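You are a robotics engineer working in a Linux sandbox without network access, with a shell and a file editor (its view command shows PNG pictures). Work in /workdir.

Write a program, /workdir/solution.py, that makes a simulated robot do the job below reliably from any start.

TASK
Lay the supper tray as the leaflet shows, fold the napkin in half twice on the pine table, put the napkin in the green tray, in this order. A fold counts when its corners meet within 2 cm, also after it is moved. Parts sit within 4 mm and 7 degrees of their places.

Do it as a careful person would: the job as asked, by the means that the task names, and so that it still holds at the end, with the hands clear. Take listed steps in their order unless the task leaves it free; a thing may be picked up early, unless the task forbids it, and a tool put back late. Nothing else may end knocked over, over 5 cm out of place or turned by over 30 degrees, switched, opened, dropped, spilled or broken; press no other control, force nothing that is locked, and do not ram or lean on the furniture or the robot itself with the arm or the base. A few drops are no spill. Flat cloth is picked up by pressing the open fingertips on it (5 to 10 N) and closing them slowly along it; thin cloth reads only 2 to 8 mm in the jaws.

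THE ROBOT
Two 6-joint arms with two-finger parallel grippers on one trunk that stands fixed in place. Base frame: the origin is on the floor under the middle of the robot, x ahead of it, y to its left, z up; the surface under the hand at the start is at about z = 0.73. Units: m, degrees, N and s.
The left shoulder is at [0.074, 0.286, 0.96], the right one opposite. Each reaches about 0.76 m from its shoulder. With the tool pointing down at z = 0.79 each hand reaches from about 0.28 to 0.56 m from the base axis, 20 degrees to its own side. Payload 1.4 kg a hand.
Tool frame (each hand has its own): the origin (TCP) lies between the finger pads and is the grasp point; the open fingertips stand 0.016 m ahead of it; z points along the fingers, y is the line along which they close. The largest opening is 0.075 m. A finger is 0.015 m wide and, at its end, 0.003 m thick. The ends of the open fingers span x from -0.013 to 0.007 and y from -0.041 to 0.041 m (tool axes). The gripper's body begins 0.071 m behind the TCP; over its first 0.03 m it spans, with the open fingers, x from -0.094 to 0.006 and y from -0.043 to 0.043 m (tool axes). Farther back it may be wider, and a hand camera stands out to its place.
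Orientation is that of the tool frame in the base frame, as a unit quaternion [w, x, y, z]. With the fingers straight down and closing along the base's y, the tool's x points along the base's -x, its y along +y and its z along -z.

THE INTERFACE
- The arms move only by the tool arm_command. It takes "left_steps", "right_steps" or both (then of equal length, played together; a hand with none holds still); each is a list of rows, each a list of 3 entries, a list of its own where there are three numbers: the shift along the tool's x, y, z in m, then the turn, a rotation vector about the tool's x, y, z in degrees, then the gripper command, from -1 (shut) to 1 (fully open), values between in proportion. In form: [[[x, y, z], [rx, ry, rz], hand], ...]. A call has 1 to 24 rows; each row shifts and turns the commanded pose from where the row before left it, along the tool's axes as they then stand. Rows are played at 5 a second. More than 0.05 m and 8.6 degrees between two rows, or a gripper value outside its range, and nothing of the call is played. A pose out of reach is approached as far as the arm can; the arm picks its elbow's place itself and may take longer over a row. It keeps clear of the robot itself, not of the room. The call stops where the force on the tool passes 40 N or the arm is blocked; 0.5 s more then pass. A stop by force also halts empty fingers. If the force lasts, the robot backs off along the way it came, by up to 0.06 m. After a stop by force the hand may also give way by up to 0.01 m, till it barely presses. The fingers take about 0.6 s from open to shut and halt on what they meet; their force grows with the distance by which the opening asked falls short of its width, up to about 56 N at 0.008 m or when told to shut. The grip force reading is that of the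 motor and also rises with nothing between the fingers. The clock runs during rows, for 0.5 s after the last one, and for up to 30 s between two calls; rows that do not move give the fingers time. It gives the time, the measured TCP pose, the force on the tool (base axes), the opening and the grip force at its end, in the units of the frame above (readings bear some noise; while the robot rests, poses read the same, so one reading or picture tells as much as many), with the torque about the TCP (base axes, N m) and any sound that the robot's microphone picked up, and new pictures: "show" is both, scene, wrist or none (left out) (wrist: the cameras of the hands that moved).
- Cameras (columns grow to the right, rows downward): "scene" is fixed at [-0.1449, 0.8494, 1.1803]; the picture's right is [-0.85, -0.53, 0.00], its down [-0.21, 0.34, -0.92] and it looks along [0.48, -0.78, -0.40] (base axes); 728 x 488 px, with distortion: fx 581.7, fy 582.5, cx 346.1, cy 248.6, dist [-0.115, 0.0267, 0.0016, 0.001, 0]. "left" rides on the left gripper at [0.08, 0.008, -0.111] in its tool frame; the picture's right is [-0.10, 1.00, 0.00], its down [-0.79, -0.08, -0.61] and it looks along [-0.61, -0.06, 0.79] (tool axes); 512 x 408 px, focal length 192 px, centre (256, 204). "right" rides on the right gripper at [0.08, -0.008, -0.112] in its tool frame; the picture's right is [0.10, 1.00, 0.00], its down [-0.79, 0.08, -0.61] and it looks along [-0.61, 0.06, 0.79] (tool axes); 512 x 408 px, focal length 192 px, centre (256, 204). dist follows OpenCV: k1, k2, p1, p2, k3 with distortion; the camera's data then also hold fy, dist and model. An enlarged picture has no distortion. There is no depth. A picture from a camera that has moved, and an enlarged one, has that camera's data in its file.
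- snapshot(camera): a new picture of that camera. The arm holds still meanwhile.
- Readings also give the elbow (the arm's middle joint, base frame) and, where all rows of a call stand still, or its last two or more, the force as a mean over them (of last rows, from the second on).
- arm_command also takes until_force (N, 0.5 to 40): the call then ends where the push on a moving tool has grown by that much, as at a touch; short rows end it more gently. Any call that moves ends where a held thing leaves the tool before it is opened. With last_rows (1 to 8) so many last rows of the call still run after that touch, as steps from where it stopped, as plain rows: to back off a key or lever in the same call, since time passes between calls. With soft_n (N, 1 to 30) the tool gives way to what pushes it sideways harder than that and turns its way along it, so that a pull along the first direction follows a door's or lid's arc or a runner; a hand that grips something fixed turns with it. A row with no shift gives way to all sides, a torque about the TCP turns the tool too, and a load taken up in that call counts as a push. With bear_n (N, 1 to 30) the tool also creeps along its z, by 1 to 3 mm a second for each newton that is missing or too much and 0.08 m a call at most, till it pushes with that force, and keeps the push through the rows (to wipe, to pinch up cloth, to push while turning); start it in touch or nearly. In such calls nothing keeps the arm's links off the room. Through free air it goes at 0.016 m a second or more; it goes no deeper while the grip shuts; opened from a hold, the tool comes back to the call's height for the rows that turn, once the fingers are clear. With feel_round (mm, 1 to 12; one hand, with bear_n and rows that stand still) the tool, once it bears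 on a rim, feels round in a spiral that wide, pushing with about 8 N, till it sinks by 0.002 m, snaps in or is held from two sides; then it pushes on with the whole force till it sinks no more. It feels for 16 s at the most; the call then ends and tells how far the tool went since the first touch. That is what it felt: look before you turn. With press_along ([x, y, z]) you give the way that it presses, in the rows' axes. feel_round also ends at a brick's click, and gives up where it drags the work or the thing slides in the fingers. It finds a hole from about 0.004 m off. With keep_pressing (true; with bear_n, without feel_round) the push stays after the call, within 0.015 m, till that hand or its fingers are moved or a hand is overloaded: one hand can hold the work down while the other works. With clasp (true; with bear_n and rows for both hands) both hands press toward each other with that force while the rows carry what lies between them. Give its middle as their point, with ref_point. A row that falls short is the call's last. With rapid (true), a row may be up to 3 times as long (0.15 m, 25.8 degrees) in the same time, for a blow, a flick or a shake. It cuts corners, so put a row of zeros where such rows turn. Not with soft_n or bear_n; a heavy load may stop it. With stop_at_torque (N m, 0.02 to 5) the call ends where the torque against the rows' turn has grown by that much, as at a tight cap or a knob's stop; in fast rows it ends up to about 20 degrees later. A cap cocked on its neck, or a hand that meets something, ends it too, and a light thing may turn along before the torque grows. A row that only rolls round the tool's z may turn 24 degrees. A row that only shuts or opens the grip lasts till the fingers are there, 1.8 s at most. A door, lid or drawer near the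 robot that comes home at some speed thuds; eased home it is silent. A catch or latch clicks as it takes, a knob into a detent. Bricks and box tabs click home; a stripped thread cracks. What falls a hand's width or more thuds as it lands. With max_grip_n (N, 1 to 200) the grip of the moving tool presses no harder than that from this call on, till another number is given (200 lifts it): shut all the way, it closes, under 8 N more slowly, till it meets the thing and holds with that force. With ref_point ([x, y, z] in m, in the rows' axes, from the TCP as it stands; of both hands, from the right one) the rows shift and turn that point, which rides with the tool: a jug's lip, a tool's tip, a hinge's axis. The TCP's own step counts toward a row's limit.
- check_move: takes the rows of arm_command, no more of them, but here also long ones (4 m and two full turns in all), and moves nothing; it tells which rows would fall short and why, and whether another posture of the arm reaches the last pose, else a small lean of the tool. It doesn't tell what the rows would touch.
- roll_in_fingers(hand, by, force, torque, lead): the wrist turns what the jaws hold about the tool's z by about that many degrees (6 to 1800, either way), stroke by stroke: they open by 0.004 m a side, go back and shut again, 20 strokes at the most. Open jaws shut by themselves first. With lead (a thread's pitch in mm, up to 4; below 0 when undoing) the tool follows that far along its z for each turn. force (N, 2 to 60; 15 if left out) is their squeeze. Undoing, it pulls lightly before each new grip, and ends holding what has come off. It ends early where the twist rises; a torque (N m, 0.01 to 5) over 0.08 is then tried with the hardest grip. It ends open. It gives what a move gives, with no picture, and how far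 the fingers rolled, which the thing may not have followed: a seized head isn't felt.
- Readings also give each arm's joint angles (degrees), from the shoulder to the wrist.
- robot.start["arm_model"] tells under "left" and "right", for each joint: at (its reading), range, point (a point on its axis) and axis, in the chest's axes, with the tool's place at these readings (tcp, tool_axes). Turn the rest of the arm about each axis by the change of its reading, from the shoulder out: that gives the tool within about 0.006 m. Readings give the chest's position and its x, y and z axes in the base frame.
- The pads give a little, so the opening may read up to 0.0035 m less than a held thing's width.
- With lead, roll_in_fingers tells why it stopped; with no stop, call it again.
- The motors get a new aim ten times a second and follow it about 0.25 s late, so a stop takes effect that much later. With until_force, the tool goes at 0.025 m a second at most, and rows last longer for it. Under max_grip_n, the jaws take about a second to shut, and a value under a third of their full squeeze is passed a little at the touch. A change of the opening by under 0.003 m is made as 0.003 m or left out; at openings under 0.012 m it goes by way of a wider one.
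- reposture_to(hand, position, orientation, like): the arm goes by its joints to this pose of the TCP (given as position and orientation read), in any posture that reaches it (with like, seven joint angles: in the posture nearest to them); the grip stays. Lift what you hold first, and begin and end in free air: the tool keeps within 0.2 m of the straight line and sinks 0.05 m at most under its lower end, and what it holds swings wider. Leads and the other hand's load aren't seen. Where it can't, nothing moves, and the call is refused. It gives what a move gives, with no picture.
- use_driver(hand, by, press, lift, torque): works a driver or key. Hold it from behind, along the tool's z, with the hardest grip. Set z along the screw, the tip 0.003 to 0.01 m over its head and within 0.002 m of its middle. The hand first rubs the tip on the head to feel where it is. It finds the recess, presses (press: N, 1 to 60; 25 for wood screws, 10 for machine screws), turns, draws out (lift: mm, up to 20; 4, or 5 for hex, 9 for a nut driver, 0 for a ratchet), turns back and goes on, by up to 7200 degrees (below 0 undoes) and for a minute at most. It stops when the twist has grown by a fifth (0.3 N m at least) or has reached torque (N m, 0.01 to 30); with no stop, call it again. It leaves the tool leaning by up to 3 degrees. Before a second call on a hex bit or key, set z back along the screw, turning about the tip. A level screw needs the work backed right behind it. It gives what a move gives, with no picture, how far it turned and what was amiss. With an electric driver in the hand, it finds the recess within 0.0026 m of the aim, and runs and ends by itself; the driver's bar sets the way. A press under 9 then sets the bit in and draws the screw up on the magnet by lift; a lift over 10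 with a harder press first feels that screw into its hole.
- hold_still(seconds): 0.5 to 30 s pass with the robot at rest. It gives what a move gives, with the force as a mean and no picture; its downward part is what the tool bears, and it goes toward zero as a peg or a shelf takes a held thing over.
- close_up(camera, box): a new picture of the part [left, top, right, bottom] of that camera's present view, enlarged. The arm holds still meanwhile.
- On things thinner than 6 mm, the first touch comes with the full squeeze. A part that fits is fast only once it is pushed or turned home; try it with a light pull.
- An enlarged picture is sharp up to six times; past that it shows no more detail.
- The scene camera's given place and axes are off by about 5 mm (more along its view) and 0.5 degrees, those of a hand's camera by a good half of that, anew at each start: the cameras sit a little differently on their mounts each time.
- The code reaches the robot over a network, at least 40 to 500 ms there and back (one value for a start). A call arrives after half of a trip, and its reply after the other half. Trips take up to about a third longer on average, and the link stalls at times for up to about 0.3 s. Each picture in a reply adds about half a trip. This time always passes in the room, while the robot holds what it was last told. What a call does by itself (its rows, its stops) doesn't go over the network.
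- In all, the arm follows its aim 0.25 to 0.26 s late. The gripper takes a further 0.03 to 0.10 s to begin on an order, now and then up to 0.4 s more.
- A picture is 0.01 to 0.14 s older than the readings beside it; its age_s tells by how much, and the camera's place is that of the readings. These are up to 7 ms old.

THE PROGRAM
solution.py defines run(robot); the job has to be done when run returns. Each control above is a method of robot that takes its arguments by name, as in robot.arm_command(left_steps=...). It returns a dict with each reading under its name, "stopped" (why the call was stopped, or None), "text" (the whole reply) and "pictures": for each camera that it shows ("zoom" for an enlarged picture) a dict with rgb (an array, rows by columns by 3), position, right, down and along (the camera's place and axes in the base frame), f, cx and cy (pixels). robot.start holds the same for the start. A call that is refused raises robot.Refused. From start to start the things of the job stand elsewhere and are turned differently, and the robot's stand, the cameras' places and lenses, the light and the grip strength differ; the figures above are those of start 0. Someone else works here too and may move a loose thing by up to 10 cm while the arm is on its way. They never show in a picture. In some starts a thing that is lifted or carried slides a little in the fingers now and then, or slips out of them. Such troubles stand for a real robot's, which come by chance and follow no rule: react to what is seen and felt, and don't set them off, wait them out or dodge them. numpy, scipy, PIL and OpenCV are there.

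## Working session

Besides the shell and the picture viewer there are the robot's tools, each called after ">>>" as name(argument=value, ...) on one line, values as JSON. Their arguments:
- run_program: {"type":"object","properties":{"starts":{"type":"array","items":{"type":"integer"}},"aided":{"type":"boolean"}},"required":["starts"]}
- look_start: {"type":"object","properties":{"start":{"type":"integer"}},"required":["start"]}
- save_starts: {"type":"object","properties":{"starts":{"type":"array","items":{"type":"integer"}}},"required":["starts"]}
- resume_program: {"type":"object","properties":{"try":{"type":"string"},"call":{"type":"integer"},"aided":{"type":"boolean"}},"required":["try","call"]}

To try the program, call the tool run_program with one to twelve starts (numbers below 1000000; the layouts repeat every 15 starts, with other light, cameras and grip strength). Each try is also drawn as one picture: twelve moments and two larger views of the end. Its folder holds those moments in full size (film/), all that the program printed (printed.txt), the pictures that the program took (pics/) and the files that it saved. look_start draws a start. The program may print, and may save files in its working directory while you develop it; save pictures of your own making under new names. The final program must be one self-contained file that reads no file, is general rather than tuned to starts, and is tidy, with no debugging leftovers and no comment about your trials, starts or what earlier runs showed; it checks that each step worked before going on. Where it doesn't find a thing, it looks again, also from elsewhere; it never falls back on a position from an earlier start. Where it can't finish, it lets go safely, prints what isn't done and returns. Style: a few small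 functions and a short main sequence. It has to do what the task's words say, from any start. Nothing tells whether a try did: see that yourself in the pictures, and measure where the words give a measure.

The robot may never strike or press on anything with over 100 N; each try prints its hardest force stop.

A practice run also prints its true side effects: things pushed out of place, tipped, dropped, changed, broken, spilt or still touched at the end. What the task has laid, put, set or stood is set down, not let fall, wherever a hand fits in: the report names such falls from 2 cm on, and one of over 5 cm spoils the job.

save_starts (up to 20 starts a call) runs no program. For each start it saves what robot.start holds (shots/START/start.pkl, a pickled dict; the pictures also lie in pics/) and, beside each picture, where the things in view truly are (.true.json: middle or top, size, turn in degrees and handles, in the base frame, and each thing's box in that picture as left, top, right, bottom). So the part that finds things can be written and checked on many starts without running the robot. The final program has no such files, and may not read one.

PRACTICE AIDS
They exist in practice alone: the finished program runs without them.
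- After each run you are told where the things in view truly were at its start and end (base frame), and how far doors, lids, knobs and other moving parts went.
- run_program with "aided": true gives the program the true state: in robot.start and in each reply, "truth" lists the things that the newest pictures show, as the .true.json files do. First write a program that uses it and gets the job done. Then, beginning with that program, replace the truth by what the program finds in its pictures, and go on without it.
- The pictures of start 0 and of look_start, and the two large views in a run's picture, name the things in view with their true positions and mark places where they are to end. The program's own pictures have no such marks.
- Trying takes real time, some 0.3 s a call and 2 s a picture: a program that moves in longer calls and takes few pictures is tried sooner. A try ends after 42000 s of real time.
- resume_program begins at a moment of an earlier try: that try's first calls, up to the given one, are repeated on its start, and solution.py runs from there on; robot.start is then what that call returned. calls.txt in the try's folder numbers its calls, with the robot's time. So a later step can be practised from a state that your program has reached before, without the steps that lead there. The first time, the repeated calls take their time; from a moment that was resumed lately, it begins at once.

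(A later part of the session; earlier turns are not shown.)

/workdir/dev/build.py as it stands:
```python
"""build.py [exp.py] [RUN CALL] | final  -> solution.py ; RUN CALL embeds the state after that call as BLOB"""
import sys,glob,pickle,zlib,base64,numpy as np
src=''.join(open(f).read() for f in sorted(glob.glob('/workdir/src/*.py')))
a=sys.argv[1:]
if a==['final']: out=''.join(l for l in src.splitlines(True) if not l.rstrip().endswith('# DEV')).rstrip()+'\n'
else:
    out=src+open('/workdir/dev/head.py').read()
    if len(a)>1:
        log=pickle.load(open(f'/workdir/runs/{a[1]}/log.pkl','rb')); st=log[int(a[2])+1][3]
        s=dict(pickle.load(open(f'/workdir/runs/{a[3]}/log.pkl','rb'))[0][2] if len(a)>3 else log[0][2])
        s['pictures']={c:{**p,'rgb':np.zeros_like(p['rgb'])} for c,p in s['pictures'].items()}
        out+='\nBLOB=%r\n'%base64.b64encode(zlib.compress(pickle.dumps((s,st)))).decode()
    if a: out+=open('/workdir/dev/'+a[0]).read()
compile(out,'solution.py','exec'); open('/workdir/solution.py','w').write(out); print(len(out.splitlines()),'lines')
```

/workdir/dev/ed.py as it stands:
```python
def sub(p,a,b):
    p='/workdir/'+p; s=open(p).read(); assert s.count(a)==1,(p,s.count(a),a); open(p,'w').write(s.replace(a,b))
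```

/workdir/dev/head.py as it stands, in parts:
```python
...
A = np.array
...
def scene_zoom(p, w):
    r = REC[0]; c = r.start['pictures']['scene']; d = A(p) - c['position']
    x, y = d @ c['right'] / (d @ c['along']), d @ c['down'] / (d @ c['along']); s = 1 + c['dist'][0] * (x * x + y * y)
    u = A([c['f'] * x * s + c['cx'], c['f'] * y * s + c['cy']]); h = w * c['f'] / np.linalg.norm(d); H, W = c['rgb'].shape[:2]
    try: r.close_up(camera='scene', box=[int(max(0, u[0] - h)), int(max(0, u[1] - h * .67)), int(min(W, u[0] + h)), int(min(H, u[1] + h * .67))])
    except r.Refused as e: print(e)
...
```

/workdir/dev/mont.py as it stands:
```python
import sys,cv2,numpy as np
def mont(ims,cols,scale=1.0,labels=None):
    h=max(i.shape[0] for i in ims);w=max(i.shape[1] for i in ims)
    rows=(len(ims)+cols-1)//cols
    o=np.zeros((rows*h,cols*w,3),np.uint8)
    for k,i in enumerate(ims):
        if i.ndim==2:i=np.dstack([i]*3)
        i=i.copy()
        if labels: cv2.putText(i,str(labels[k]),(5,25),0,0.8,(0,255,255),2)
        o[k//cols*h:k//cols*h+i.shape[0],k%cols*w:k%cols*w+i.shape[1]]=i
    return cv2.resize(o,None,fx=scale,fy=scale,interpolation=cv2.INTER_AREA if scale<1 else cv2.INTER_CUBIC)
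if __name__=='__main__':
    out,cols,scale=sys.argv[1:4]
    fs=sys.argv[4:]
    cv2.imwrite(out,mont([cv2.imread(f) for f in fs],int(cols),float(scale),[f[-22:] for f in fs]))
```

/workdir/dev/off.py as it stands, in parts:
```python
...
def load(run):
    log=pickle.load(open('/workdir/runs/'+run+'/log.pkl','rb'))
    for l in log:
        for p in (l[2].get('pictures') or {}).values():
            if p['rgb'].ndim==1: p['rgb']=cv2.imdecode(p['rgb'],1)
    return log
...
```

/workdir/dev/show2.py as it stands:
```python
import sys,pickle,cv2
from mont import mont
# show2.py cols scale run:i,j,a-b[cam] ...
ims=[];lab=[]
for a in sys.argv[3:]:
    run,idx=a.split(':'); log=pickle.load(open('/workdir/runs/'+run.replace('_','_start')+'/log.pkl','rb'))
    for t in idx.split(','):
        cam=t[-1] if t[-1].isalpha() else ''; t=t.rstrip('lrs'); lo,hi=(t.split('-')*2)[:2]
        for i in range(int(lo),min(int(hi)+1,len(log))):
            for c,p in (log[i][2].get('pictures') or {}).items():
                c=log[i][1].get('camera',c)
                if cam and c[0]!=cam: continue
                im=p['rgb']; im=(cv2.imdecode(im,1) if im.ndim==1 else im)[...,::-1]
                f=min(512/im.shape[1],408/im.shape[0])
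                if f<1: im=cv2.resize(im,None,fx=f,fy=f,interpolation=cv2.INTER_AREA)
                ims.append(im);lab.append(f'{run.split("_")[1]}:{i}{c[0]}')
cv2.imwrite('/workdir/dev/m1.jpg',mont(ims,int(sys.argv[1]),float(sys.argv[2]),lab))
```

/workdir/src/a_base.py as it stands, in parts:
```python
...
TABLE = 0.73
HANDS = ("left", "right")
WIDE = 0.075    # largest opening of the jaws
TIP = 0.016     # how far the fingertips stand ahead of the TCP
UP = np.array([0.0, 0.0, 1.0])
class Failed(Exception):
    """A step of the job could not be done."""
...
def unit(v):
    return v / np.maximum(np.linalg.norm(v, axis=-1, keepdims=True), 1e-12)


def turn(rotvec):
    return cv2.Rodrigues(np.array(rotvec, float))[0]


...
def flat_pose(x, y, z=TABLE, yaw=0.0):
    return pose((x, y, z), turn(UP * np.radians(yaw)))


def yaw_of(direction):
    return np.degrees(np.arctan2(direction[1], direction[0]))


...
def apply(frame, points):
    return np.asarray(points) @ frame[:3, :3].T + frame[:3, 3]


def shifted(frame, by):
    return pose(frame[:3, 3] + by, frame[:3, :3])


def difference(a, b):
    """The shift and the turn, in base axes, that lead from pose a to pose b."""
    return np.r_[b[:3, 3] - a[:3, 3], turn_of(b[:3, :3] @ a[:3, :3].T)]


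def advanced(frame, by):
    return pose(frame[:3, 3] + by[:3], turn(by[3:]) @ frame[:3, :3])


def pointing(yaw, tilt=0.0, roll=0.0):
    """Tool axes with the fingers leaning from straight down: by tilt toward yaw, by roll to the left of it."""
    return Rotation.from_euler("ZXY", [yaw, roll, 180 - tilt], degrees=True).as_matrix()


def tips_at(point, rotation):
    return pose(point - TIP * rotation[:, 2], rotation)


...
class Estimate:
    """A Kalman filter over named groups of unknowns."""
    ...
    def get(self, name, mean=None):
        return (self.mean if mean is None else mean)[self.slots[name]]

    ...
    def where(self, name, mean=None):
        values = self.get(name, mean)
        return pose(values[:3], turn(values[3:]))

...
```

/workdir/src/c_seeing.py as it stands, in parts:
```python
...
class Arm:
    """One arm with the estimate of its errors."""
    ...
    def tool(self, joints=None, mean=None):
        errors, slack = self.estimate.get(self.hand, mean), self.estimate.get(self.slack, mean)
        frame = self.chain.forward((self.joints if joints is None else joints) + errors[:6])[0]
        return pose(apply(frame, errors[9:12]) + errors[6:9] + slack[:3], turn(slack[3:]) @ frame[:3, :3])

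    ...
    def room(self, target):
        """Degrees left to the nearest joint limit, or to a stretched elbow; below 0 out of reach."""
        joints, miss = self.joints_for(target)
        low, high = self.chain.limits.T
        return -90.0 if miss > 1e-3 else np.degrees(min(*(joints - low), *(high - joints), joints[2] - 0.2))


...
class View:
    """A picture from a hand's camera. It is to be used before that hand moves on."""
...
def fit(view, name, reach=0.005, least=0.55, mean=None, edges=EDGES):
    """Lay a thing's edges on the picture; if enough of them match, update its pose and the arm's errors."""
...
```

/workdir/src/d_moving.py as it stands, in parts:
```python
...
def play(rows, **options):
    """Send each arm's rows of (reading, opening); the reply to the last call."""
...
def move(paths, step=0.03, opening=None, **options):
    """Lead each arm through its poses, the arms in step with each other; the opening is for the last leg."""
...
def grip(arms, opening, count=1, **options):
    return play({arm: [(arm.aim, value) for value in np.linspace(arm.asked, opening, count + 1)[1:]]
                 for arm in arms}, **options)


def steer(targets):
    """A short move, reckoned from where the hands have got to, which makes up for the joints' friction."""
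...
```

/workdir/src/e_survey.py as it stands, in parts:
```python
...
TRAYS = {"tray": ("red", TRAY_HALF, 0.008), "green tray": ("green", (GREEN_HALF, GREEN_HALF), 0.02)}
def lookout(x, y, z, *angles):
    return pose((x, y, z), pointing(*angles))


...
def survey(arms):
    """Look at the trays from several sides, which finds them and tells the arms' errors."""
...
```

```bash
cd /workdir/dev && python3 - <<'E'
from off import *
ims=[]
for run,i,box in(('014_start30',75,(0.05,.5,.55,.82)),('014_start45',116,(.25,.2,.75,.52)),('014_start50',59,(.25,.12,.75,.5)),('014_start53',92,(.15,0,.65,.6)),('013_start30',93,(.05,.35,.75,.8)),('013_start30',84,(.3,0,.8,.5))):
    im=load(run)[i][2]['pictures']['zoom']['rgb']; H,W=im.shape[:2]; print(im.shape)
    c=im[int(box[1]*H):int(box[3]*H),int(box[0]*W):int(box[2]*W),::-1]; f=min(640/c.shape[1],420/c.shape[0]); c=cv2.resize(c,None,fx=f,fy=f,interpolation=cv2.INTER_CUBIC)
    o=np.zeros((420,640,3),np.uint8); o[:c.shape[0],:c.shape[1]]=c; ims.append(o)
cv2.imwrite('m1.jpg',np.vstack([np.hstack(ims[:3]),np.hstack(ims[3:])]))
E
```

```text
(485, 728, 3)
(408, 512, 3)
(408, 512, 3)
(485, 728, 3)
(485, 728, 3)
(485, 728, 3)
```

View /workdir/dev/m1.jpg

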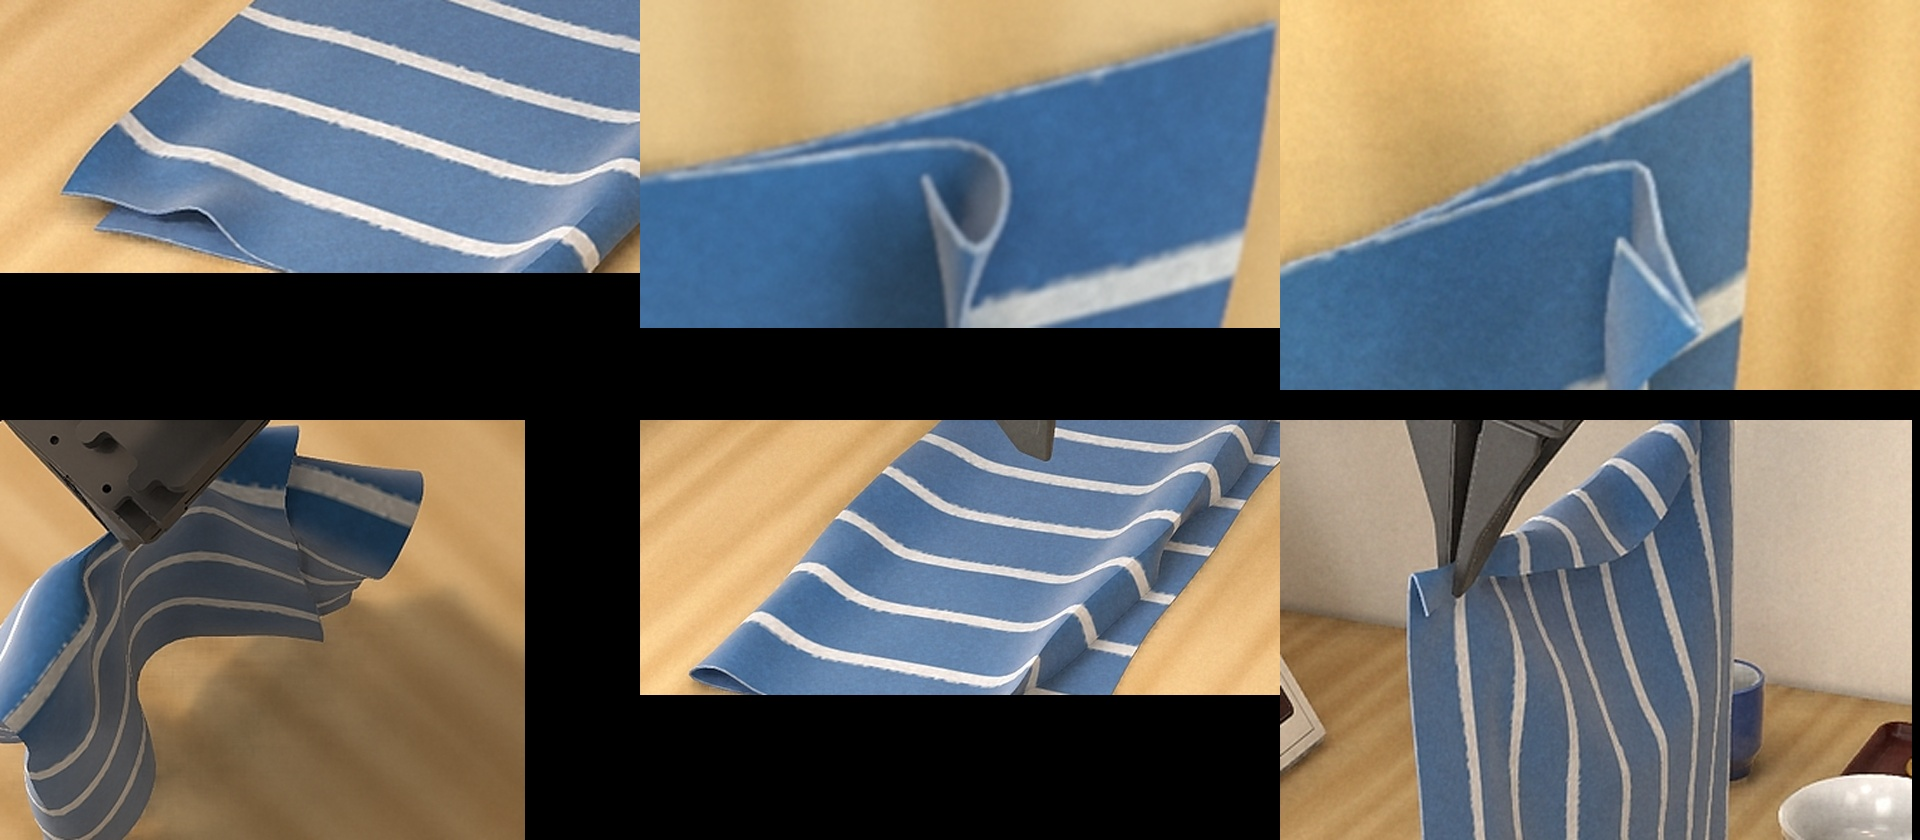

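```bash
cd /workdir
cat > dev/cl.py <<'E'
flat=lambda p:A([p[0],p[1],TABLE])
X,Y=np.eye(3)[:2]
def least_tilt(arm,points,yaw,lo=0):
    for tilt in range(lo,51,5):
        if all(arm.room(tips_at(p,pointing(yaw,tilt)))>15 for p in points): return tilt
    raise Failed('no tilt')
def lean(R,d,a): return turn(np.cross(d,UP)*np.radians(a))@R
def leaned(arm,p,R,d,lo=0):
    for a in (*range(lo,61,5),*range(lo,-40,-5)):
        t=tips_at(p,lean(R,d,a))
        if arm.room(t)>10: return t
    raise Failed('no lean')
def finger_at(p,R,side,w):
    return tips_at(p-R[:,1]*np.sign(R[:,1]@side)*w/2,R)
def tips(aa):
    for a in aa: a.robot.close_up(camera=a.hand,box=[126,70,386,278])
def hover(G,w):
    x=move({a:[shifted(g,UP*.055)] for a,g in G.items()},opening=w,show='wrist')
    for a in G:
        v=View(a,x['pictures'][a.hand])
        for nm in TRAYS: fit(v,nm,.007)
def pinch(G,w,F=9,n=10,hs=(.025,.011),show='none'):
    arms=list(G)
    for h in hs: steer({a:shifted(g,UP*h) for a,g in G.items()})
    o=dict(bear_n=F,press_along=(-arms[0].tool()[2,:3]).tolist())
    grip(arms,w,7,**o,max_grip_n=200)
    for a in arms: d=difference(G[a],a.tool()); print('touch',(d[:3]*1e3).round(1),np.degrees(d[3:]).round(1))
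    for _ in range(3):
        x=grip(arms,0,n,**o,show=show)
        if not x['stopped']: break
        for a in arms: a.asked=a.opening
        n=2+int(arms[0].opening/.006)
    for a in arms: d=difference(G[a],a.tool()); print('touch1',(d[:3]*1e3).round(1),np.degrees(d[3:]).round(1))
    print('HELD',[round(a.opening*1e3,1) for a in arms])
    if min(a.opening for a in arms)<.0004: raise Failed('empty')
def scoop(E,s,m=.012,thick=.0013,F=5,n=8,TH=0):
    arms=list(E); w=s+m
    def P(a,k):
        e,nn,R=E[a]; return finger_at(e+nn*(m-w*k),lean(R,-nn,np.degrees(thick/w)+TH*k**3),nn,w*(1-k))
    hover({a:P(a,0) for a in arms},w)
    for h in(.025,.01): steer({a:shifted(P(a,0),UP*h) for a in arms})
    o=dict(bear_n=F,press_along=(-arms[0].tool()[2,:3]).tolist())
    grip(arms,w,7,**o,max_grip_n=200); tips(arms)
    for _ in range(3):
        k0=max(0,1-max(a.opening for a in arms)/w)
        x=play({a:[(advanced(a.aim,difference(P(a,k0),P(a,k))),w*(1-k)) for k in np.linspace(k0,1,2+int(n*(1-k0)))[1:]] for a in arms},**o)
        if not x['stopped']: break
    tips(arms)
    print('HELD',[round(a.opening*1e3,1) for a in arms])
    if min(a.opening for a in arms)<.0004: raise Failed('empty')
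def begin(r):
    est=Estimate(); arms=[Arm(r,h,est) for h in HANDS]; r.arms=arms
    survey(arms)
    W=est.where('tray')@np.linalg.inv(flat_pose(*r.T['supper tray']['centre'][:2]))
    def nap(tag=''):
        t=r.T['napkin']; C=A(t['own_corners']); print('  napkin',tag,t['own_corners'],t['top_z'],t['lies_open'],'d',[round(np.linalg.norm(C[i]-C[j])*1e3) for i,j in((0,3),(1,2),(0,1),(2,3),(0,2),(1,3))]); return apply(W,C)
    k={198:30,-1846:35,-712:37,173:38,-3108:45,-880:50,-590:52,2134:53}.get(round(r.start['pictures']['scene']['position'][0]*1e4))
    return est,arms,nap,k
E
cat > dev/e10b.py <<'E'
def main(r):
    est,arms,nap,k=begin(r); left,right=arms; sg={left:1,right:-1}
    w1,F1,IN,w2,zips={30:(.06,10,.02,.075,[.08]),35:(.06,13,.03,.075,[.045,.08]),37:(.06,10,.02,.06,[.08]),38:(.07,10,.02,.075,[.045,.08]),45:(.07,13,.02,.06,[.045,.08]),50:(.06,10,.012,.075,[.08]),52:(.066,10,.03,.075,[.06]),53:(.06,13,.012,.066,[.08])}[k]
    print('LAY',w1,F1,IN,w2,zips)
    C=nap(); ml,mr=flat((C[1]+C[2])/2),flat((C[0]+C[3])/2); u=unit(ml-mr); d=np.cross(u,UP); c=(ml+mr)/2
    p={a:c+sg[a]*u*(.161-IN) for a in arms}
    tilt=max(least_tilt(a,[p[a]+UP*.06],yaw_of(-sg[a]*u),5) for a in arms); print('tilt',tilt)
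    R={a:pointing(yaw_of(-sg[a]*u),tilt) for a in arms}; G={a:tips_at(p[a],R[a]) for a in arms}
    hover(G,w1); pinch(G,w1,F1,show='wrist'); C=nap('pinched')
    print('asym',[round(((C[i]+C[j])/2-apply(a.tool(),[0,0,TIP]))@d*2e3) for a,i,j in((left,1,2),(right,0,3))])
    at=lambda a,s,h,lo=0:leaned(a,p[a]+d*s+UP*h,R[a],d,lo)
    move({a:[at(a,0,.06),at(a,.03,.16),at(a,.11,.165,30)] for a in arms},step=.015); nap('hang')
    move({a:[at(a,.07,.125,30),at(a,-.03,.03,40),at(a,-.06,.012,40)] for a in arms},step=.015)
    move({a:[at(a,-.063,.016,40)] for a in arms},opening=.02); move({a:[at(a,-.10,.06,40)] for a in arms},step=.015)
    move({left:[lookout(c[0]-.13,c[1]+.05,.90,0,10)],right:[lookout(.33,-.3,.93,0,0)]},opening=WIDE,show='wrist')
    C=nap('FOLD1')
    el,er=flat((C[1]+C[2])/2),flat((C[0]+C[3])/2); u=unit(el-er); d=np.cross(u,UP); e=(el+er)/2-d*.158
    tilt=least_tilt(left,[e+d*.08+UP*.06],yaw_of(d)); R=pointing(yaw_of(d),tilt); print('tilt',tilt)
    G={left:tips_at(e+d*.014,R)}; hover(G,w2); pinch(G,w2,9); tips([left]); scene_zoom(e+d*.08,.17); nap('pinched')
    for z in zips:
        move({left:[shifted(left.tool(),UP*.04)]},opening=.045,step=.01); steer({left:shifted(G[left],UP*.02)})
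        G={left:tips_at(e+d*z,R)}; pinch(G,.045,4,n=6,hs=(.012,)); tips([left])
    p=e+d*zips[-1]
    at=lambda s,h,lo=0:leaned(left,p+u*s+UP*h,R,-u,lo)
    move({left:[at(0,.06),at(0,.12)]},step=.015); scene_zoom(p+UP*.06,.17)
    move({left:[at(-.02,.165),at(-.08,.165,20)]},step=.015,show='wrist'); nap('hang')
    move({left:[at(-.04,.125,20),at(.05,.04,25),at(.09,.014,25)]},step=.015); scene_zoom(p+u*.03,.14); nap('down')
    move({left:[at(.09,.018,25)]},opening=.03); move({left:[at(.11,.07,25)]},step=.015,show='wrist'); scene_zoom(p+u*.03,.14)
    C=nap('FOLD2')
    e=p+u*.11
    scoop({left:(e,u,R)},.025,m=.018,thick=.012,TH=15)
    green=est.where('green tray'); g=green[:3,1]; R2=pointing(yaw_of(g)-90,tilt)
    to=lambda s,h,lo=40:leaned(left,green[:3,3]+g*s+UP*h,R2,-g,lo)
    move({left:[at(.085,.07,35),to(-.14,.09),to(-.09,.07),to(0,.06),to(.055,.04,30)]},step=.012); scene_zoom(green[:3,3]+UP*.02,.16); nap('mid')
    move({left:[to(.062,.02,25)]},step=.012); nap('down')
    grip([left],.016,2); move({left:[to(.085,.07,25)]},step=.015)
    move({left:[leaned(left,green[:3,3]+[-.03,0,.17],pointing(0),X)]},opening=WIDE,show='wrist'); scene_zoom(green[:3,3],.14); nap('TRAY')
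E
cat dev/cl.py dev/e10b.py > dev/e10.py; python3 dev/build.py e10.py
cat > dev/cs.sh <<'E'
for d in /workdir/runs/$1_*; do echo -n "== ${d##*start} "; grep -E "^LAY|^HELD|^asym|  napkin ($2)|Failed:|Error|^lean|^tilt" $d/out.txt | sed -E 's/\[\[.*\]\]//; s/  napkin //; s/ [0-9.]+ [0-9.]+ d / /; s/,//g; s/ (2[5-9]|[34][0-9])[0-9]\b//g' | tr '\n' '|'; echo; done
E
```

```text
1117 lines
```

>>> run_program(starts=[30,35,37,38,45,50,52,53], aided=true)

```text
start 30: the program ran to its end; ended at 66 s after 20 calls; force stops 0; side effects: su napkin is still touched; picture: runs/015_start30/film.png
truly, at the start (base frame, m): rice bowl middle [0.555, -0.229, 0.757], turned 175.0 degrees; relish dish middle [0.62, -0.396, 0.743], turned 120.0 degrees; tea cup middle [0.498, -0.352, 0.759], turned 41.0 degrees; long chopstick middle [0.271, 0.068, 0.747], turned 75.0 degrees; long chopstick middle [0.308, 0.058, 0.747], turned 75.0 degrees; napkin middle [0.53, 0.02, 0.73], its own corners [[0.693, -0.151, 0.731], [0.698, 0.172, 0.731], [0.376, 0.184, 0.731], [0.37, -0.138, 0.731]], 100% lying open; pine table top [0.598, -0.01, 0.73], turned 90.0 degrees; basket top [0.486, 0.309, 0.735], turned -77.0 degrees; chopstick stand middle [0.29, 0.063, 0.736], turned -105.0 degrees; supper tray middle [0.333, -0.285, 0.742], turned -90.0 degrees; green tray middle [0.486, 0.309, 0.745], turned -77.0 degrees
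truly, at the end (base frame, m): rice bowl middle [0.555, -0.229, 0.757], turned 175.0 degrees; relish dish middle [0.62, -0.396, 0.743], turned 120.0 degrees; tea cup middle [0.498, -0.352, 0.759], turned 41.0 degrees; long chopstick middle [0.271, 0.068, 0.747], turned 75.0 degrees; long chopstick middle [0.308, 0.058, 0.747], turned 75.0 degrees; napkin middle [0.543, 0.02, 0.732], its own corners [[0.622, -0.153, 0.731], [0.618, 0.171, 0.731], [0.579, 0.184, 0.731], [0.588, -0.13, 0.731]], 52% lying open; pine table top [0.598, -0.01, 0.73], turned 90.0 degrees; basket top [0.486, 0.309, 0.735], turned -77.0 degrees; chopstick stand middle [0.29, 0.063, 0.736], turned -105.0 degrees; supper tray middle [0.333, -0.285, 0.742], turned -90.0 degrees; green tray middle [0.486, 0.309, 0.745], turned -77.0 degrees; supper tray leaflet middle [0.827, -0.09, 0.863], turned -89.0 degrees

start 35: the program ran to its end; ended at 32 s after 10 calls; force stops 0; side effects: su napkin is still touched; picture: runs/015_start35/film.png
truly, at the start (base frame, m): rice bowl middle [0.551, -0.182, 0.757], turned -3.0 degrees; relish dish middle [0.693, -0.255, 0.743], turned -23.0 degrees; tea cup middle [0.689, -0.398, 0.759], turned 164.0 degrees; long chopstick middle [0.317, 0.026, 0.747], turned 75.0 degrees; long chopstick middle [0.354, 0.016, 0.747], turned 75.0 degrees; napkin middle [0.565, 0.021, 0.73], its own corners [[0.734, -0.143, 0.731], [0.727, 0.179, 0.731], [0.404, 0.177, 0.731], [0.412, -0.144, 0.731]], 100% lying open; pine table top [0.648, -0.01, 0.73], turned 90.0 degrees; basket top [0.406, 0.296, 0.735], turned -75.0 degrees; chopstick stand middle [0.335, 0.021, 0.736], turned -105.0 degrees; supper tray middle [0.383, -0.285, 0.742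], turned -90.0 degrees; green tray middle [0.406, 0.296, 0.745], turned -75.0 degrees
truly, at the end (base frame, m): rice bowl middle [0.555, -0.188, 0.757], turned -11.0 degrees; relish dish middle [0.693, -0.255, 0.743], turned -23.0 degrees; tea cup middle [0.689, -0.398, 0.759], turned 164.0 degrees; long chopstick middle [0.317, 0.026, 0.747], turned 75.0 degrees; long chopstick middle [0.354, 0.016, 0.747], turned 75.0 degrees; napkin middle [0.596, 0.016, 0.733], its own corners [[0.718, -0.162, 0.731], [0.742, 0.16, 0.731], [0.489, 0.189, 0.731], [0.448, -0.129, 0.731]], 86% lying open; pine table top [0.648, -0.01, 0.73], turned 90.0 degrees; basket top [0.406, 0.296, 0.735], turned -75.0 degrees; green tray middle [0.406, 0.296, 0.745], turned -75.0 degrees; chopstick stand middle [0.335, 0.021, 0.736], turned -105.0 degrees; supper tray middle [0.383, -0.285, 0.742], turned -90.0 degrees; supper tray leaflet middle [0.897, -0.178, 0.863], turned -81.0 degrees; mailer leaflet middle [0.627, 0.205, 0.498], turned -90.0 degrees; lunch box leaflet middle [0.627, -0.225, 0.498], turned -90.0 degrees

start 37: the program ran to its end; ended at 57 s after 19 calls; force stops 0; side effects: none; picture: runs/015_start37/film.png
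truly, at the start (base frame, m): rice bowl middle [0.62, -0.2, 0.757], turned -170.0 degrees; relish dish middle [0.544, -0.357, 0.743], turned 109.0 degrees; tea cup middle [0.695, -0.385, 0.759], turned 22.0 degrees; long chopstick middle [0.29, 0.008, 0.747], turned 87.0 degrees; long chopstick middle [0.328, 0.005, 0.747], turned 87.0 degrees; napkin middle [0.507, 0.036, 0.731], its own corners [[0.673, -0.132, 0.731], [0.672, 0.191, 0.731], [0.351, 0.195, 0.735], [0.35, -0.124, 0.731]], 100% lying open; pine table top [0.648, -0.01, 0.73], turned 90.0 degrees; basket top [0.482, 0.301, 0.735], turned -89.0 degrees; chopstick stand middle [0.309, 0.006, 0.736], turned -93.0 degrees; supper tray middle [0.383, -0.285, 0.742], turned -90.0 degrees; green tray middle [0.482, 0.301, 0.745], turned -89.0 degrees
truly, at the end (base frame, m): rice bowl middle [0.62, -0.2, 0.757], turned -170.0 degrees; relish dish middle [0.544, -0.357, 0.743], turned 109.0 degrees; tea cup middle [0.695, -0.385, 0.759], turned 22.0 degrees; long chopstick middle [0.29, 0.008, 0.747], turned 87.0 degrees; long chopstick middle [0.328, 0.005, 0.747], turned 87.0 degrees; napkin middle [0.518, 0.032, 0.732], its own corners [[0.601, -0.137, 0.731], [0.601, 0.186, 0.731], [0.536, 0.188, 0.731], [0.531, -0.123, 0.731]], 51% lying open; pine table top [0.648, -0.01, 0.73], turned 90.0 degrees; basket top [0.482, 0.301, 0.735], turned -89.0 degrees; chopstick stand middle [0.309, 0.006, 0.736], turned -93.0 degrees; supper tray middle [0.383, -0.285, 0.742], turned -90.0 degrees; green tray middle [0.482, 0.301, 0.745], turned -89.0 degrees

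start 38: the program ran to its end; ended at 55 s after 19 calls; force stops 0; side effects: su napkin is still touched; picture: runs/015_start38/film.png
truly, at the start (base frame, m): rice bowl middle [0.533, -0.195, 0.757], turned -135.0 degrees; relish dish middle [0.445, -0.322, 0.743], turned 145.0 degrees; tea cup middle [0.55, -0.338, 0.759], turned -26.0 degrees; long chopstick middle [0.235, 0.055, 0.747], turned 88.0 degrees; long chopstick middle [0.273, 0.053, 0.747], turned 88.0 degrees; napkin middle [0.487, 0.024, 0.731], its own corners [[0.653, -0.145, 0.731], [0.654, 0.178, 0.731], [0.331, 0.186, 0.731], [0.33, -0.137, 0.731]], 100% lying open; pine table top [0.548, -0.01, 0.73], turned 90.0 degrees; basket top [0.354, 0.319, 0.735], turned -100.0 degrees; chopstick stand middle [0.254, 0.054, 0.736], turned -92.0 degrees; supper tray middle [0.283, -0.285, 0.742], turned -90.0 degrees; green tray middle [0.354, 0.319, 0.745], turned -100.0 degrees
truly, at the end (base frame, m): rice bowl middle [0.533, -0.195, 0.757], turned -135.0 degrees; relish dish middle [0.445, -0.322, 0.743], turned 145.0 degrees; tea cup middle [0.55, -0.338, 0.759], turned -26.0 degrees; long chopstick middle [0.235, 0.055, 0.747], turned 88.0 degrees; long chopstick middle [0.273, 0.053, 0.747], turned 88.0 degrees; napkin middle [0.498, 0.023, 0.732], its own corners [[0.575, -0.155, 0.731], [0.596, 0.167, 0.732], [0.528, 0.189, 0.731], [0.509, -0.125, 0.731]], 53% lying open; pine table top [0.548, -0.01, 0.73], turned 90.0 degrees; chopstick stand middle [0.254, 0.054, 0.736], turned -92.0 degrees; supper tray middle [0.283, -0.285, 0.742], turned -90.0 degrees; green tray middle [0.354, 0.319, 0.745], turned -100.0 degrees; supper tray leaflet middle [0.761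, -0.09, 0.863], turned -81.0 degrees

start 45: the program ran to its end; ended at 62 s after 19 calls; force stops 0; side effects: none; picture: runs/015_start45/film.png
truly, at the start (base frame, m): rice bowl middle [0.555, -0.229, 0.757], turned 175.0 degrees; relish dish middle [0.62, -0.396, 0.743], turned 120.0 degrees; tea cup middle [0.498, -0.352, 0.759], turned 41.0 degrees; long chopstick middle [0.271, 0.068, 0.747], turned 75.0 degrees; long chopstick middle [0.308, 0.058, 0.747], turned 75.0 degrees; napkin middle [0.53, 0.02, 0.73], its own corners [[0.693, -0.151, 0.731], [0.698, 0.172, 0.731], [0.376, 0.184, 0.731], [0.37, -0.138, 0.731]], 100% lying open; pine table top [0.598, -0.01, 0.73], turned 90.0 degrees; basket top [0.486, 0.309, 0.735], turned -77.0 degrees; chopstick stand middle [0.29, 0.063, 0.736], turned -105.0 degrees; supper tray middle [0.333, -0.285, 0.742], turned -90.0 degrees; green tray middle [0.486, 0.309, 0.745], turned -77.0 degrees
truly, at the end (base frame, m): rice bowl middle [0.555, -0.229, 0.757], turned 175.0 degrees; relish dish middle [0.62, -0.396, 0.743], turned 120.0 degrees; tea cup middle [0.498, -0.352, 0.759], turned 41.0 degrees; long chopstick middle [0.271, 0.068, 0.747], turned 75.0 degrees; long chopstick middle [0.308, 0.058, 0.747], turned 75.0 degrees; napkin middle [0.536, 0.018, 0.734], its own corners [[0.605, -0.159, 0.731], [0.627, 0.164, 0.731], [0.579, 0.179, 0.731], [0.538, -0.135, 0.731]], 49% lying open; pine table top [0.598, -0.01, 0.73], turned 90.0 degrees; basket top [0.486, 0.309, 0.735], turned -77.0 degrees; chopstick stand middle [0.29, 0.063, 0.736], turned -105.0 degrees; supper tray middle [0.333, -0.285, 0.742], turned -90.0 degrees; green tray middle [0.486, 0.309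, 0.745], turned -77.0 degrees; mailer leaflet middle [0.577, 0.205, 0.498], turned -90.0 degrees; supper tray leaflet middle [0.827, -0.09, 0.863], turned -89.0 degrees; lunch box leaflet middle [0.577, -0.225, 0.498], turned -90.0 degrees

start 50: the program ran to its end; ended at 41 s after 10 calls; force stops 0; side effects: su bowl is still touched; su napkin is still touched; picture: runs/015_start50/film.png
truly, at the start (base frame, m): rice bowl middle [0.551, -0.182, 0.757], turned -3.0 degrees; relish dish middle [0.693, -0.255, 0.743], turned -23.0 degrees; tea cup middle [0.689, -0.398, 0.759], turned 164.0 degrees; long chopstick middle [0.317, 0.026, 0.747], turned 75.0 degrees; long chopstick middle [0.354, 0.016, 0.747], turned 75.0 degrees; napkin middle [0.565, 0.021, 0.73], its own corners [[0.734, -0.143, 0.731], [0.727, 0.179, 0.731], [0.404, 0.177, 0.731], [0.412, -0.144, 0.731]], 100% lying open; pine table top [0.648, -0.01, 0.73], turned 90.0 degrees; basket top [0.406, 0.296, 0.735], turned -75.0 degrees; chopstick stand middle [0.335, 0.021, 0.736], turned -105.0 degrees; green tray middle [0.406, 0.296, 0.745], turned -75.0 degrees; supper tray middle [0.383, -0.285, 0.742], turned -90.0 degrees
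truly, at the end (base frame, m): rice bowl middle [0.534, -0.156, 0.766], turned -29.0 degrees; relish dish middle [0.693, -0.255, 0.743], turned -23.0 degrees; tea cup middle [0.689, -0.398, 0.759], turned 164.0 degrees; long chopstick middle [0.317, 0.026, 0.747], turned 75.0 degrees; long chopstick middle [0.354, 0.016, 0.747], turned 75.0 degrees; napkin middle [0.563, 0.028, 0.731], its own corners [[0.736, -0.128, 0.731], [0.702, 0.194, 0.731], [0.423, 0.189, 0.731], [0.412, -0.134, 0.731]], 96% lying open; pine table top [0.648, -0.01, 0.73], turned 90.0 degrees; basket top [0.406, 0.296, 0.735], turned -75.0 degrees; green tray middle [0.406, 0.296, 0.745], turned -75.0 degrees; supper tray middle [0.383, -0.285, 0.742], turned -90.0 degrees; chopstick stand middle [0.335, 0.021, 0.736], turned -105.0 degrees; mailer leaflet middle [0.627, 0.205, 0.498], turned -90.0 degrees; supper tray leaflet middle [0.897, -0.178, 0.863], turned -81.0 degrees; lunch box leaflet middle [0.627, -0.225, 0.498], turned -90.0 degrees

start 52: the program ran to its end; ended at 39 s after 10 calls; force stops 0; side effects: su napkin is still touched; picture: runs/015_start52/film.png
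truly, at the start (base frame, m): rice bowl middle [0.62, -0.2, 0.757], turned -170.0 degrees; relish dish middle [0.544, -0.357, 0.743], turned 109.0 degrees; tea cup middle [0.695, -0.385, 0.759], turned 22.0 degrees; long chopstick middle [0.29, 0.008, 0.747], turned 87.0 degrees; long chopstick middle [0.328, 0.005, 0.747], turned 87.0 degrees; napkin middle [0.507, 0.036, 0.731], its own corners [[0.673, -0.132, 0.731], [0.672, 0.191, 0.731], [0.351, 0.195, 0.735], [0.35, -0.124, 0.731]], 100% lying open; pine table top [0.648, -0.01, 0.73], turned 90.0 degrees; basket top [0.482, 0.301, 0.735], turned -89.0 degrees; chopstick stand middle [0.309, 0.006, 0.736], turned -93.0 degrees; supper tray middle [0.383, -0.285, 0.742], turned -90.0 degrees; green tray middle [0.482, 0.301, 0.745], turned -89.0 degrees
truly, at the end (base frame, m): rice bowl middle [0.62, -0.2, 0.757], turned -170.0 degrees; relish dish middle [0.544, -0.357, 0.743], turned 109.0 degrees; tea cup middle [0.695, -0.385, 0.759], turned 22.0 degrees; long chopstick middle [0.29, 0.008, 0.747], turned 87.0 degrees; long chopstick middle [0.328, 0.005, 0.747], turned 87.0 degrees; napkin middle [0.512, 0.038, 0.738], its own corners [[0.647, -0.136, 0.731], [0.642, 0.189, 0.731], [0.398, 0.194, 0.736], [0.371, -0.109, 0.731]], 82% lying open; pine table top [0.648, -0.01, 0.73], turned 90.0 degrees; basket top [0.482, 0.301, 0.735], turned -89.0 degrees; green tray middle [0.482, 0.301, 0.745], turned -89.0 degrees; supper tray middle [0.383, -0.285, 0.742], turned -90.0 degrees; chopstick stand middle [0.309, 0.006, 0.736], turned -93.0 degrees; supper tray leaflet middle [0.9, -0.092, 0.863], turned -88.0 degrees

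start 53: the program ran to its end; ended at 62 s after 19 calls; force stops 0; side effects: none; picture: runs/015_start53/film.png
truly, at the start (base frame, m): rice bowl middle [0.533, -0.195, 0.757], turned -135.0 degrees; relish dish middle [0.445, -0.322, 0.743], turned 145.0 degrees; tea cup middle [0.55, -0.338, 0.759], turned -26.0 degrees; long chopstick middle [0.235, 0.055, 0.747], turned 88.0 degrees; long chopstick middle [0.273, 0.053, 0.747], turned 88.0 degrees; napkin middle [0.487, 0.024, 0.731], its own corners [[0.653, -0.145, 0.731], [0.654, 0.178, 0.731], [0.331, 0.186, 0.731], [0.33, -0.137, 0.731]], 100% lying open; pine table top [0.548, -0.01, 0.73], turned 90.0 degrees; basket top [0.354, 0.319, 0.735], turned -100.0 degrees; chopstick stand middle [0.254, 0.054, 0.736], turned -92.0 degrees; supper tray middle [0.283, -0.285, 0.742], turned -90.0 degrees; green tray middle [0.354, 0.319, 0.745], turned -100.0 degrees
truly, at the end (base frame, m): rice bowl middle [0.533, -0.195, 0.757], turned -135.0 degrees; relish dish middle [0.445, -0.322, 0.743], turned 145.0 degrees; tea cup middle [0.55, -0.338, 0.759], turned -26.0 degrees; long chopstick middle [0.235, 0.055, 0.747], turned 88.0 degrees; long chopstick middle [0.273, 0.053, 0.747], turned 88.0 degrees; napkin middle [0.5, 0.021, 0.733], its own corners [[0.579, -0.149, 0.731], [0.575, 0.174, 0.731], [0.532, 0.179, 0.731], [0.511, -0.136, 0.731]], 50% lying open; pine table top [0.548, -0.01, 0.73], turned 90.0 degrees; chopstick stand middle [0.254, 0.054, 0.736], turned -92.0 degrees; supper tray middle [0.283, -0.285, 0.742], turned -90.0 degrees; green tray middle [0.354, 0.319, 0.745], turned -100.0 degrees; supper tray leaflet middle [0.761, -0.09, 0.863], turned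 -81.0 degrees
```

```bash
cd /workdir; bash dev/cs.sh 015 'hang|FOLD'; for s in 30 37 38 45 52 53; do grep -E "^touch|napkin pinched" runs/015_start$s/out.txt | head -5 | cut -c1-125 | tr '\n' ' '; echo; done;  python3 dev/show2.py 4 0.95 015_30:6,10,15 015_53:10 015_37:10 015_52:10
```

```text
== 30 LAY 0.06 10 0.02 0.075 [0.08]|tilt 10|HELD [1.8 1.8]|asym [16 -5]|hang  [23 19]|FOLD1  [41 41]|tilt 20|HELD [0.0]|<run_path>.Failed: empty|
== 35 LAY 0.06 13 0.03 0.075 [0.045 0.08]|tilt 30|HELD [0.0 1.7]|<run_path>.Failed: empty|
== 37 LAY 0.06 10 0.02 0.06 [0.08]|tilt 5|HELD [1.9 1.9]|asym [3 4]|hang  [52 43]|FOLD1  [71 65]|tilt 5|HELD [0.0]|<run_path>.Failed: empty|
== 38 LAY 0.07 10 0.02 0.075 [0.045 0.08]|tilt 5|HELD [1.8 1.8]|asym [23 4]|hang  [54 26]|FOLD1  [72 71]|tilt 5|HELD [0.0]|<run_path>.Failed: empty|
== 45 LAY 0.07 13 0.02 0.06 [0.045 0.08]|tilt 10|HELD [1.9 2.3]|asym [34 5]|hang  [37 66]|FOLD1  [71 50]|tilt 15|HELD [0.0]|<run_path>.Failed: empty|
== 50 LAY 0.06 10 0.012 0.075 [0.08]|tilt 25|HELD [1.9 26.4]|asym [8 -26]|<run_path>.Failed: a move was stopped: stopped in row 4 (right hand): the held thing left the tool; the commanded pose is now the measured one|
== 52 LAY 0.066 10 0.03 0.075 [0.06]|tilt 5|HELD [1.8 3.3]|asym [20 -32]|<run_path>.Failed: a move was stopped: stopped in row 6 (right hand): the held thing left the tool; the commanded pose is now the measured one|
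== 53 LAY 0.06 13 0.012 0.066 [0.08]|tilt 5|HELD [2.0 2.0]|asym [4 1]|hang  [50 28]|FOLD1  [69 43]|tilt 5|HELD [0.0]|<run_path>.Failed: empty|
touch [ 0.4 -0.9  3.7] [ 0.1 -0.7 -0.2] touch [ 2.9 -0.2  3.3] [ 0.2 -0.4 -0.1] touch1 [11.7 -5.8  2.5] [ 0.4 -3.4  0.5] touch1 [6.4 1.7 3.2] [ 0.3 -1.5 -1. ]   napkin pinched [[0.677, -0.155, 0.731], [0.679, 0.169, 0.731], [0.436, 0.19, 0.731], [0.395, -0.124, 0.731]] 0.755 0.86 d [ 
touch [-0.4 -0.5  2.2] [0.1 0.2 0. ] touch [2.  1.5 4.1] [ 0. -0. -0.] touch1 [11.6 -0.8  0.8] [ 1.  -2.2  0.6] touch1 [12.4  2.5  3.6] [-0.6 -2.7 -0. ]   napkin pinched [[0.668, -0.133, 0.731], [0.667, 0.191, 0.731], [0.383, 0.194, 0.731], [0.385, -0.127, 0.731]] 0.747 0.91 d  
touch [-1.  -1.  -0.7] [0.3 0.2 0.2] touch [1.8 1.6 1.9] [ 0.2 -0.8  0.1] touch1 [ 2.1 -1.  -2.2] [ 1.5 -0.6  0.6] touch1 [5.6 1.8 1.4] [-0.3 -2.  -0.5]   napkin pinched [[0.64, -0.146, 0.731], [0.645, 0.177, 0.731], [0.368, 0.19, 0.731], [0.359, -0.134, 0.731]] 0.749 0.9 d [28 
touch [0.7 1.5 2.1] [ 0.2 -0.2  0.1] touch [1.7 0.4 3.9] [ 0.1 -0.2 -0. ] touch1 [ 8.8 -1.1  0.9] [ 0.1 -2.3  0.7] touch1 [11.6  2.   3. ] [-0.1 -2.7 -0.3]   napkin pinched [[0.67, -0.159, 0.731], [0.695, 0.164, 0.731], [0.432, 0.185, 0.731], [0.422, -0.137, 0.731]] 0.753 0.83 d [ 
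touch [0.6 0.1 2.6] [-0.2  0.1 -0. ] touch [1.1 0.1 4. ] [ 0.2 -0.   0.1] touch1 [ 8.4 -0.6  1.2] [ 0.9 -1.4  0. ] touch1 [12.1  1.1  4.7] [-0.6 -2.6 -0.4]   napkin pinched [[0.637, -0.147, 0.731], [0.662, 0.176, 0.731], [0.399, 0.194, 0.737], [0.38, -0.115, 0.731]] 0.75 0.83 d [2 
touch [-0.8  0.1  1.3] [ 0.3 -0.3  0.1] touch [1.9 1.8 2.4] [-0.1 -0.5  0.1] touch1 [ 6.4 -0.2  0.1] [ 1.2 -1.4  0.5] touch1 [6.9 1.7 1.5] [-1.4 -2.1 -0.2]   napkin pinched [[0.641, -0.146, 0.731], [0.643, 0.178, 0.731], [0.36, 0.187, 0.731], [0.358, -0.136, 0.731]] 0.746 0.91 d [ 
```

View /workdir/dev/m1.jpg

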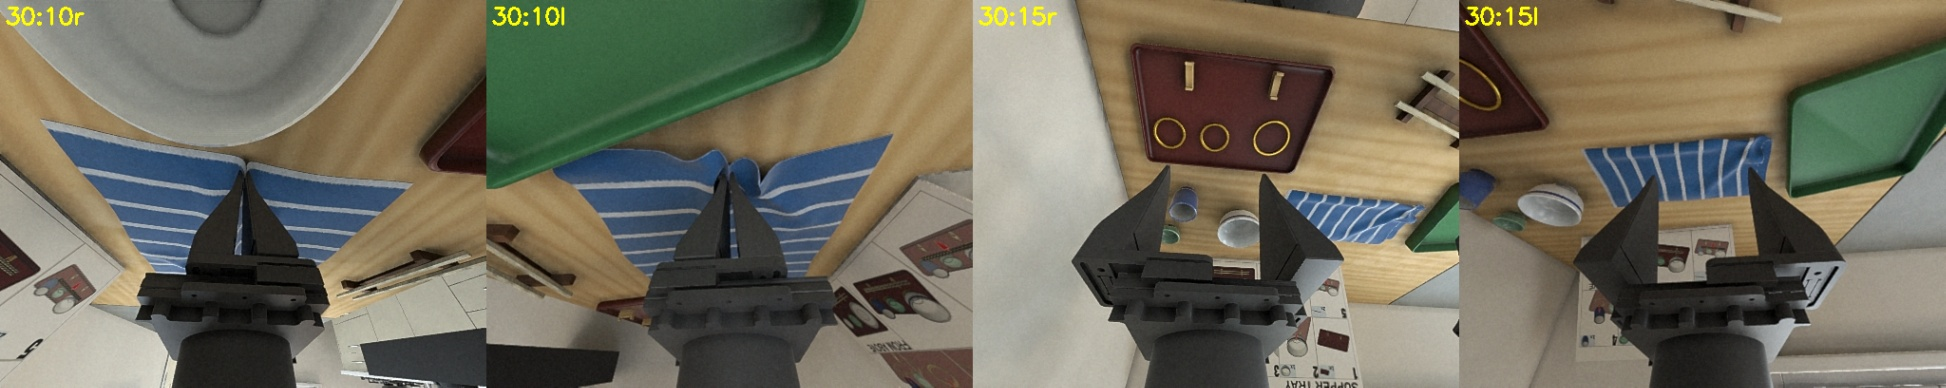

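```bash
cd /workdir && grep -h "napkin hang" runs/015_*/out.txt | cut -c1-130; ls runs/015_start37/film | tr '\n' ' '; python3 - <<'E'
import cv2,glob,numpy as np
f=sorted(glob.glob('/workdir/runs/015_start37/film/*'))
ims=[cv2.imread(x) for x in f[6:10]]; print(ims[0].shape)
cv2.imwrite('/workdir/dev/m1.jpg',np.hstack([cv2.resize(i,(480,int(480*i.shape[0]/i.shape[1]))) for i in ims]))
E
```

```text
  napkin hang [[0.623, -0.151, 0.731], [0.623, 0.169, 0.731], [0.615, 0.186, 0.732], [0.606, -0.136, 0.731]] 0.876 0.2 d [23, 19, 
  napkin hang [[0.609, -0.131, 0.731], [0.591, 0.191, 0.731], [0.548, 0.195, 0.731], [0.557, -0.127, 0.731]] 0.865 0.28 d [52, 43,
  napkin hang [[0.582, -0.143, 0.731], [0.599, 0.176, 0.731], [0.584, 0.196, 0.738], [0.534, -0.119, 0.731]] 0.875 0.21 d [54, 26,
  napkin hang [[0.614, -0.158, 0.731], [0.652, 0.162, 0.731], [0.589, 0.182, 0.731], [0.581, -0.141, 0.731]] 0.853 0.25 d [37, 66,
  napkin hang [[0.588, -0.14, 0.731], [0.563, 0.177, 0.736], [0.537, 0.186, 0.731], [0.538, -0.137, 0.731]] 0.861 0.29 d [50, 28, 
00_0s.png 01_8s.png 02_8s.png 03_18s.png 04_24s.png 05_33s.png 06_33s.png 07_41s.png 08_47s.png 09_54s.png 10_54s.png 11_57s.png (400, 640, 3)
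```

View /workdir/dev/m1.jpg

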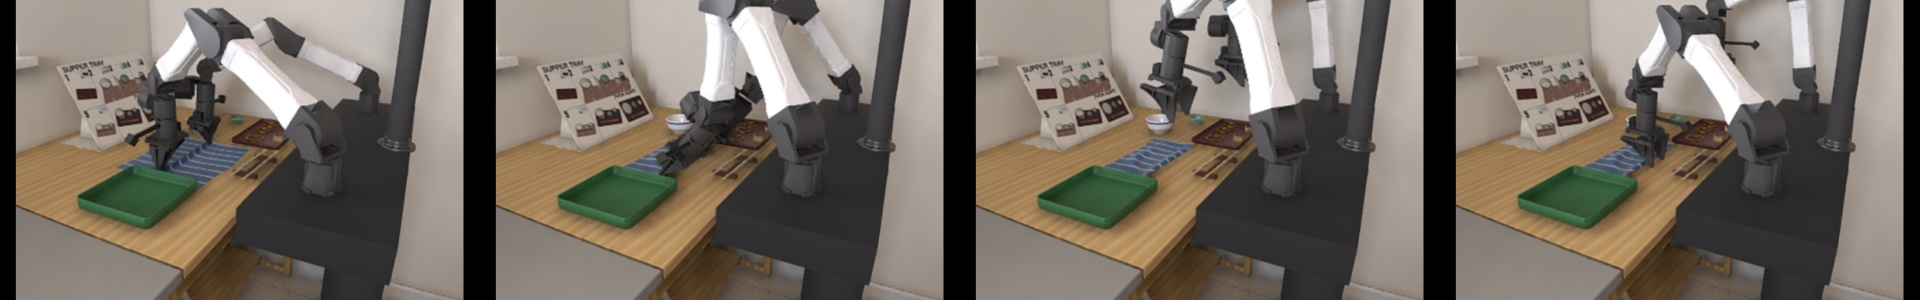

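```bash
cd /workdir
python3 - <<'E'
import sys; sys.path.insert(0,'dev')
from ed import sub
sub('dev/cl.py',"def tips(aa):","""_move=move
def move(paths,**k):
    try: return _move(paths,**k)
    except Failed as e:
        if 'held thing' not in str(e) or min(a.opening for a in paths)<.0005: raise
        print('HELD again',[round(a.opening*1e3,1) for a in paths]); return _move({a:p[-1:] for a,p in paths.items()},**k)
def lift(aa,h=.06,**k): move({a:[shifted(a.tool(),UP*h)] for a in aa},step=.015,**k)
def tips(aa):""")
p='dev/e10b.py'
sub(p,"{30:(.06,10,.02,.075,[.08]),35:(.06,13,.03,.075,[.045,.08]),37:(.06,10,.02,.06,[.08]),38:(.07,10,.02,.075,[.045,.08]),45:(.07,13,.02,.06,[.045,.08]),50:(.06,10,.012,.075,[.08]),52:(.066,10,.03,.075,[.06]),53:(.06,13,.012,.066,[.08])}",
"{30:(.056,9,.015,.075,[.08]),37:(.056,9,.015,.06,[.08]),38:(.056,7,.015,.075,[.045,.08]),45:(.056,7,.015,.06,[.045,.08]),52:(.054,9,.02,.075,[.06]),53:(.054,7,.012,.066,[.08])}")
sub(p,"    move({a:[at(a,0,.06),at(a,.03,.16),at(a,.11,.165,30)] for a in arms},step=.015); nap('hang')\n    move({a:[at(a,.07,.125,30)","    lift(arms); move({a:[at(a,0,.16),at(a,.12,.165,30)] for a in arms},step=.02); nap('hang')\n    move({a:[at(a,.105,.14,30),at(a,.06,.115,30)")
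sub(p,"    move({left:[at(0,.06),at(0,.12)]},step=.015);","    lift([left],.04); move({left:[at(0,.12)]},step=.015);")
sub(p,"[at(-.04,.125,20),","[at(-.07,.14,20),at(-.03,.115,20),")
sub(p,"move({left:[shifted(left.tool(),UP*.04)]},opening=.045,step=.01)","lift([left],.03); lift([left],.02,opening=.045)")
E
cat dev/cl.py dev/e10b.py > dev/e10.py; python3 dev/build.py e10.py
```

```text
1124 lines
```

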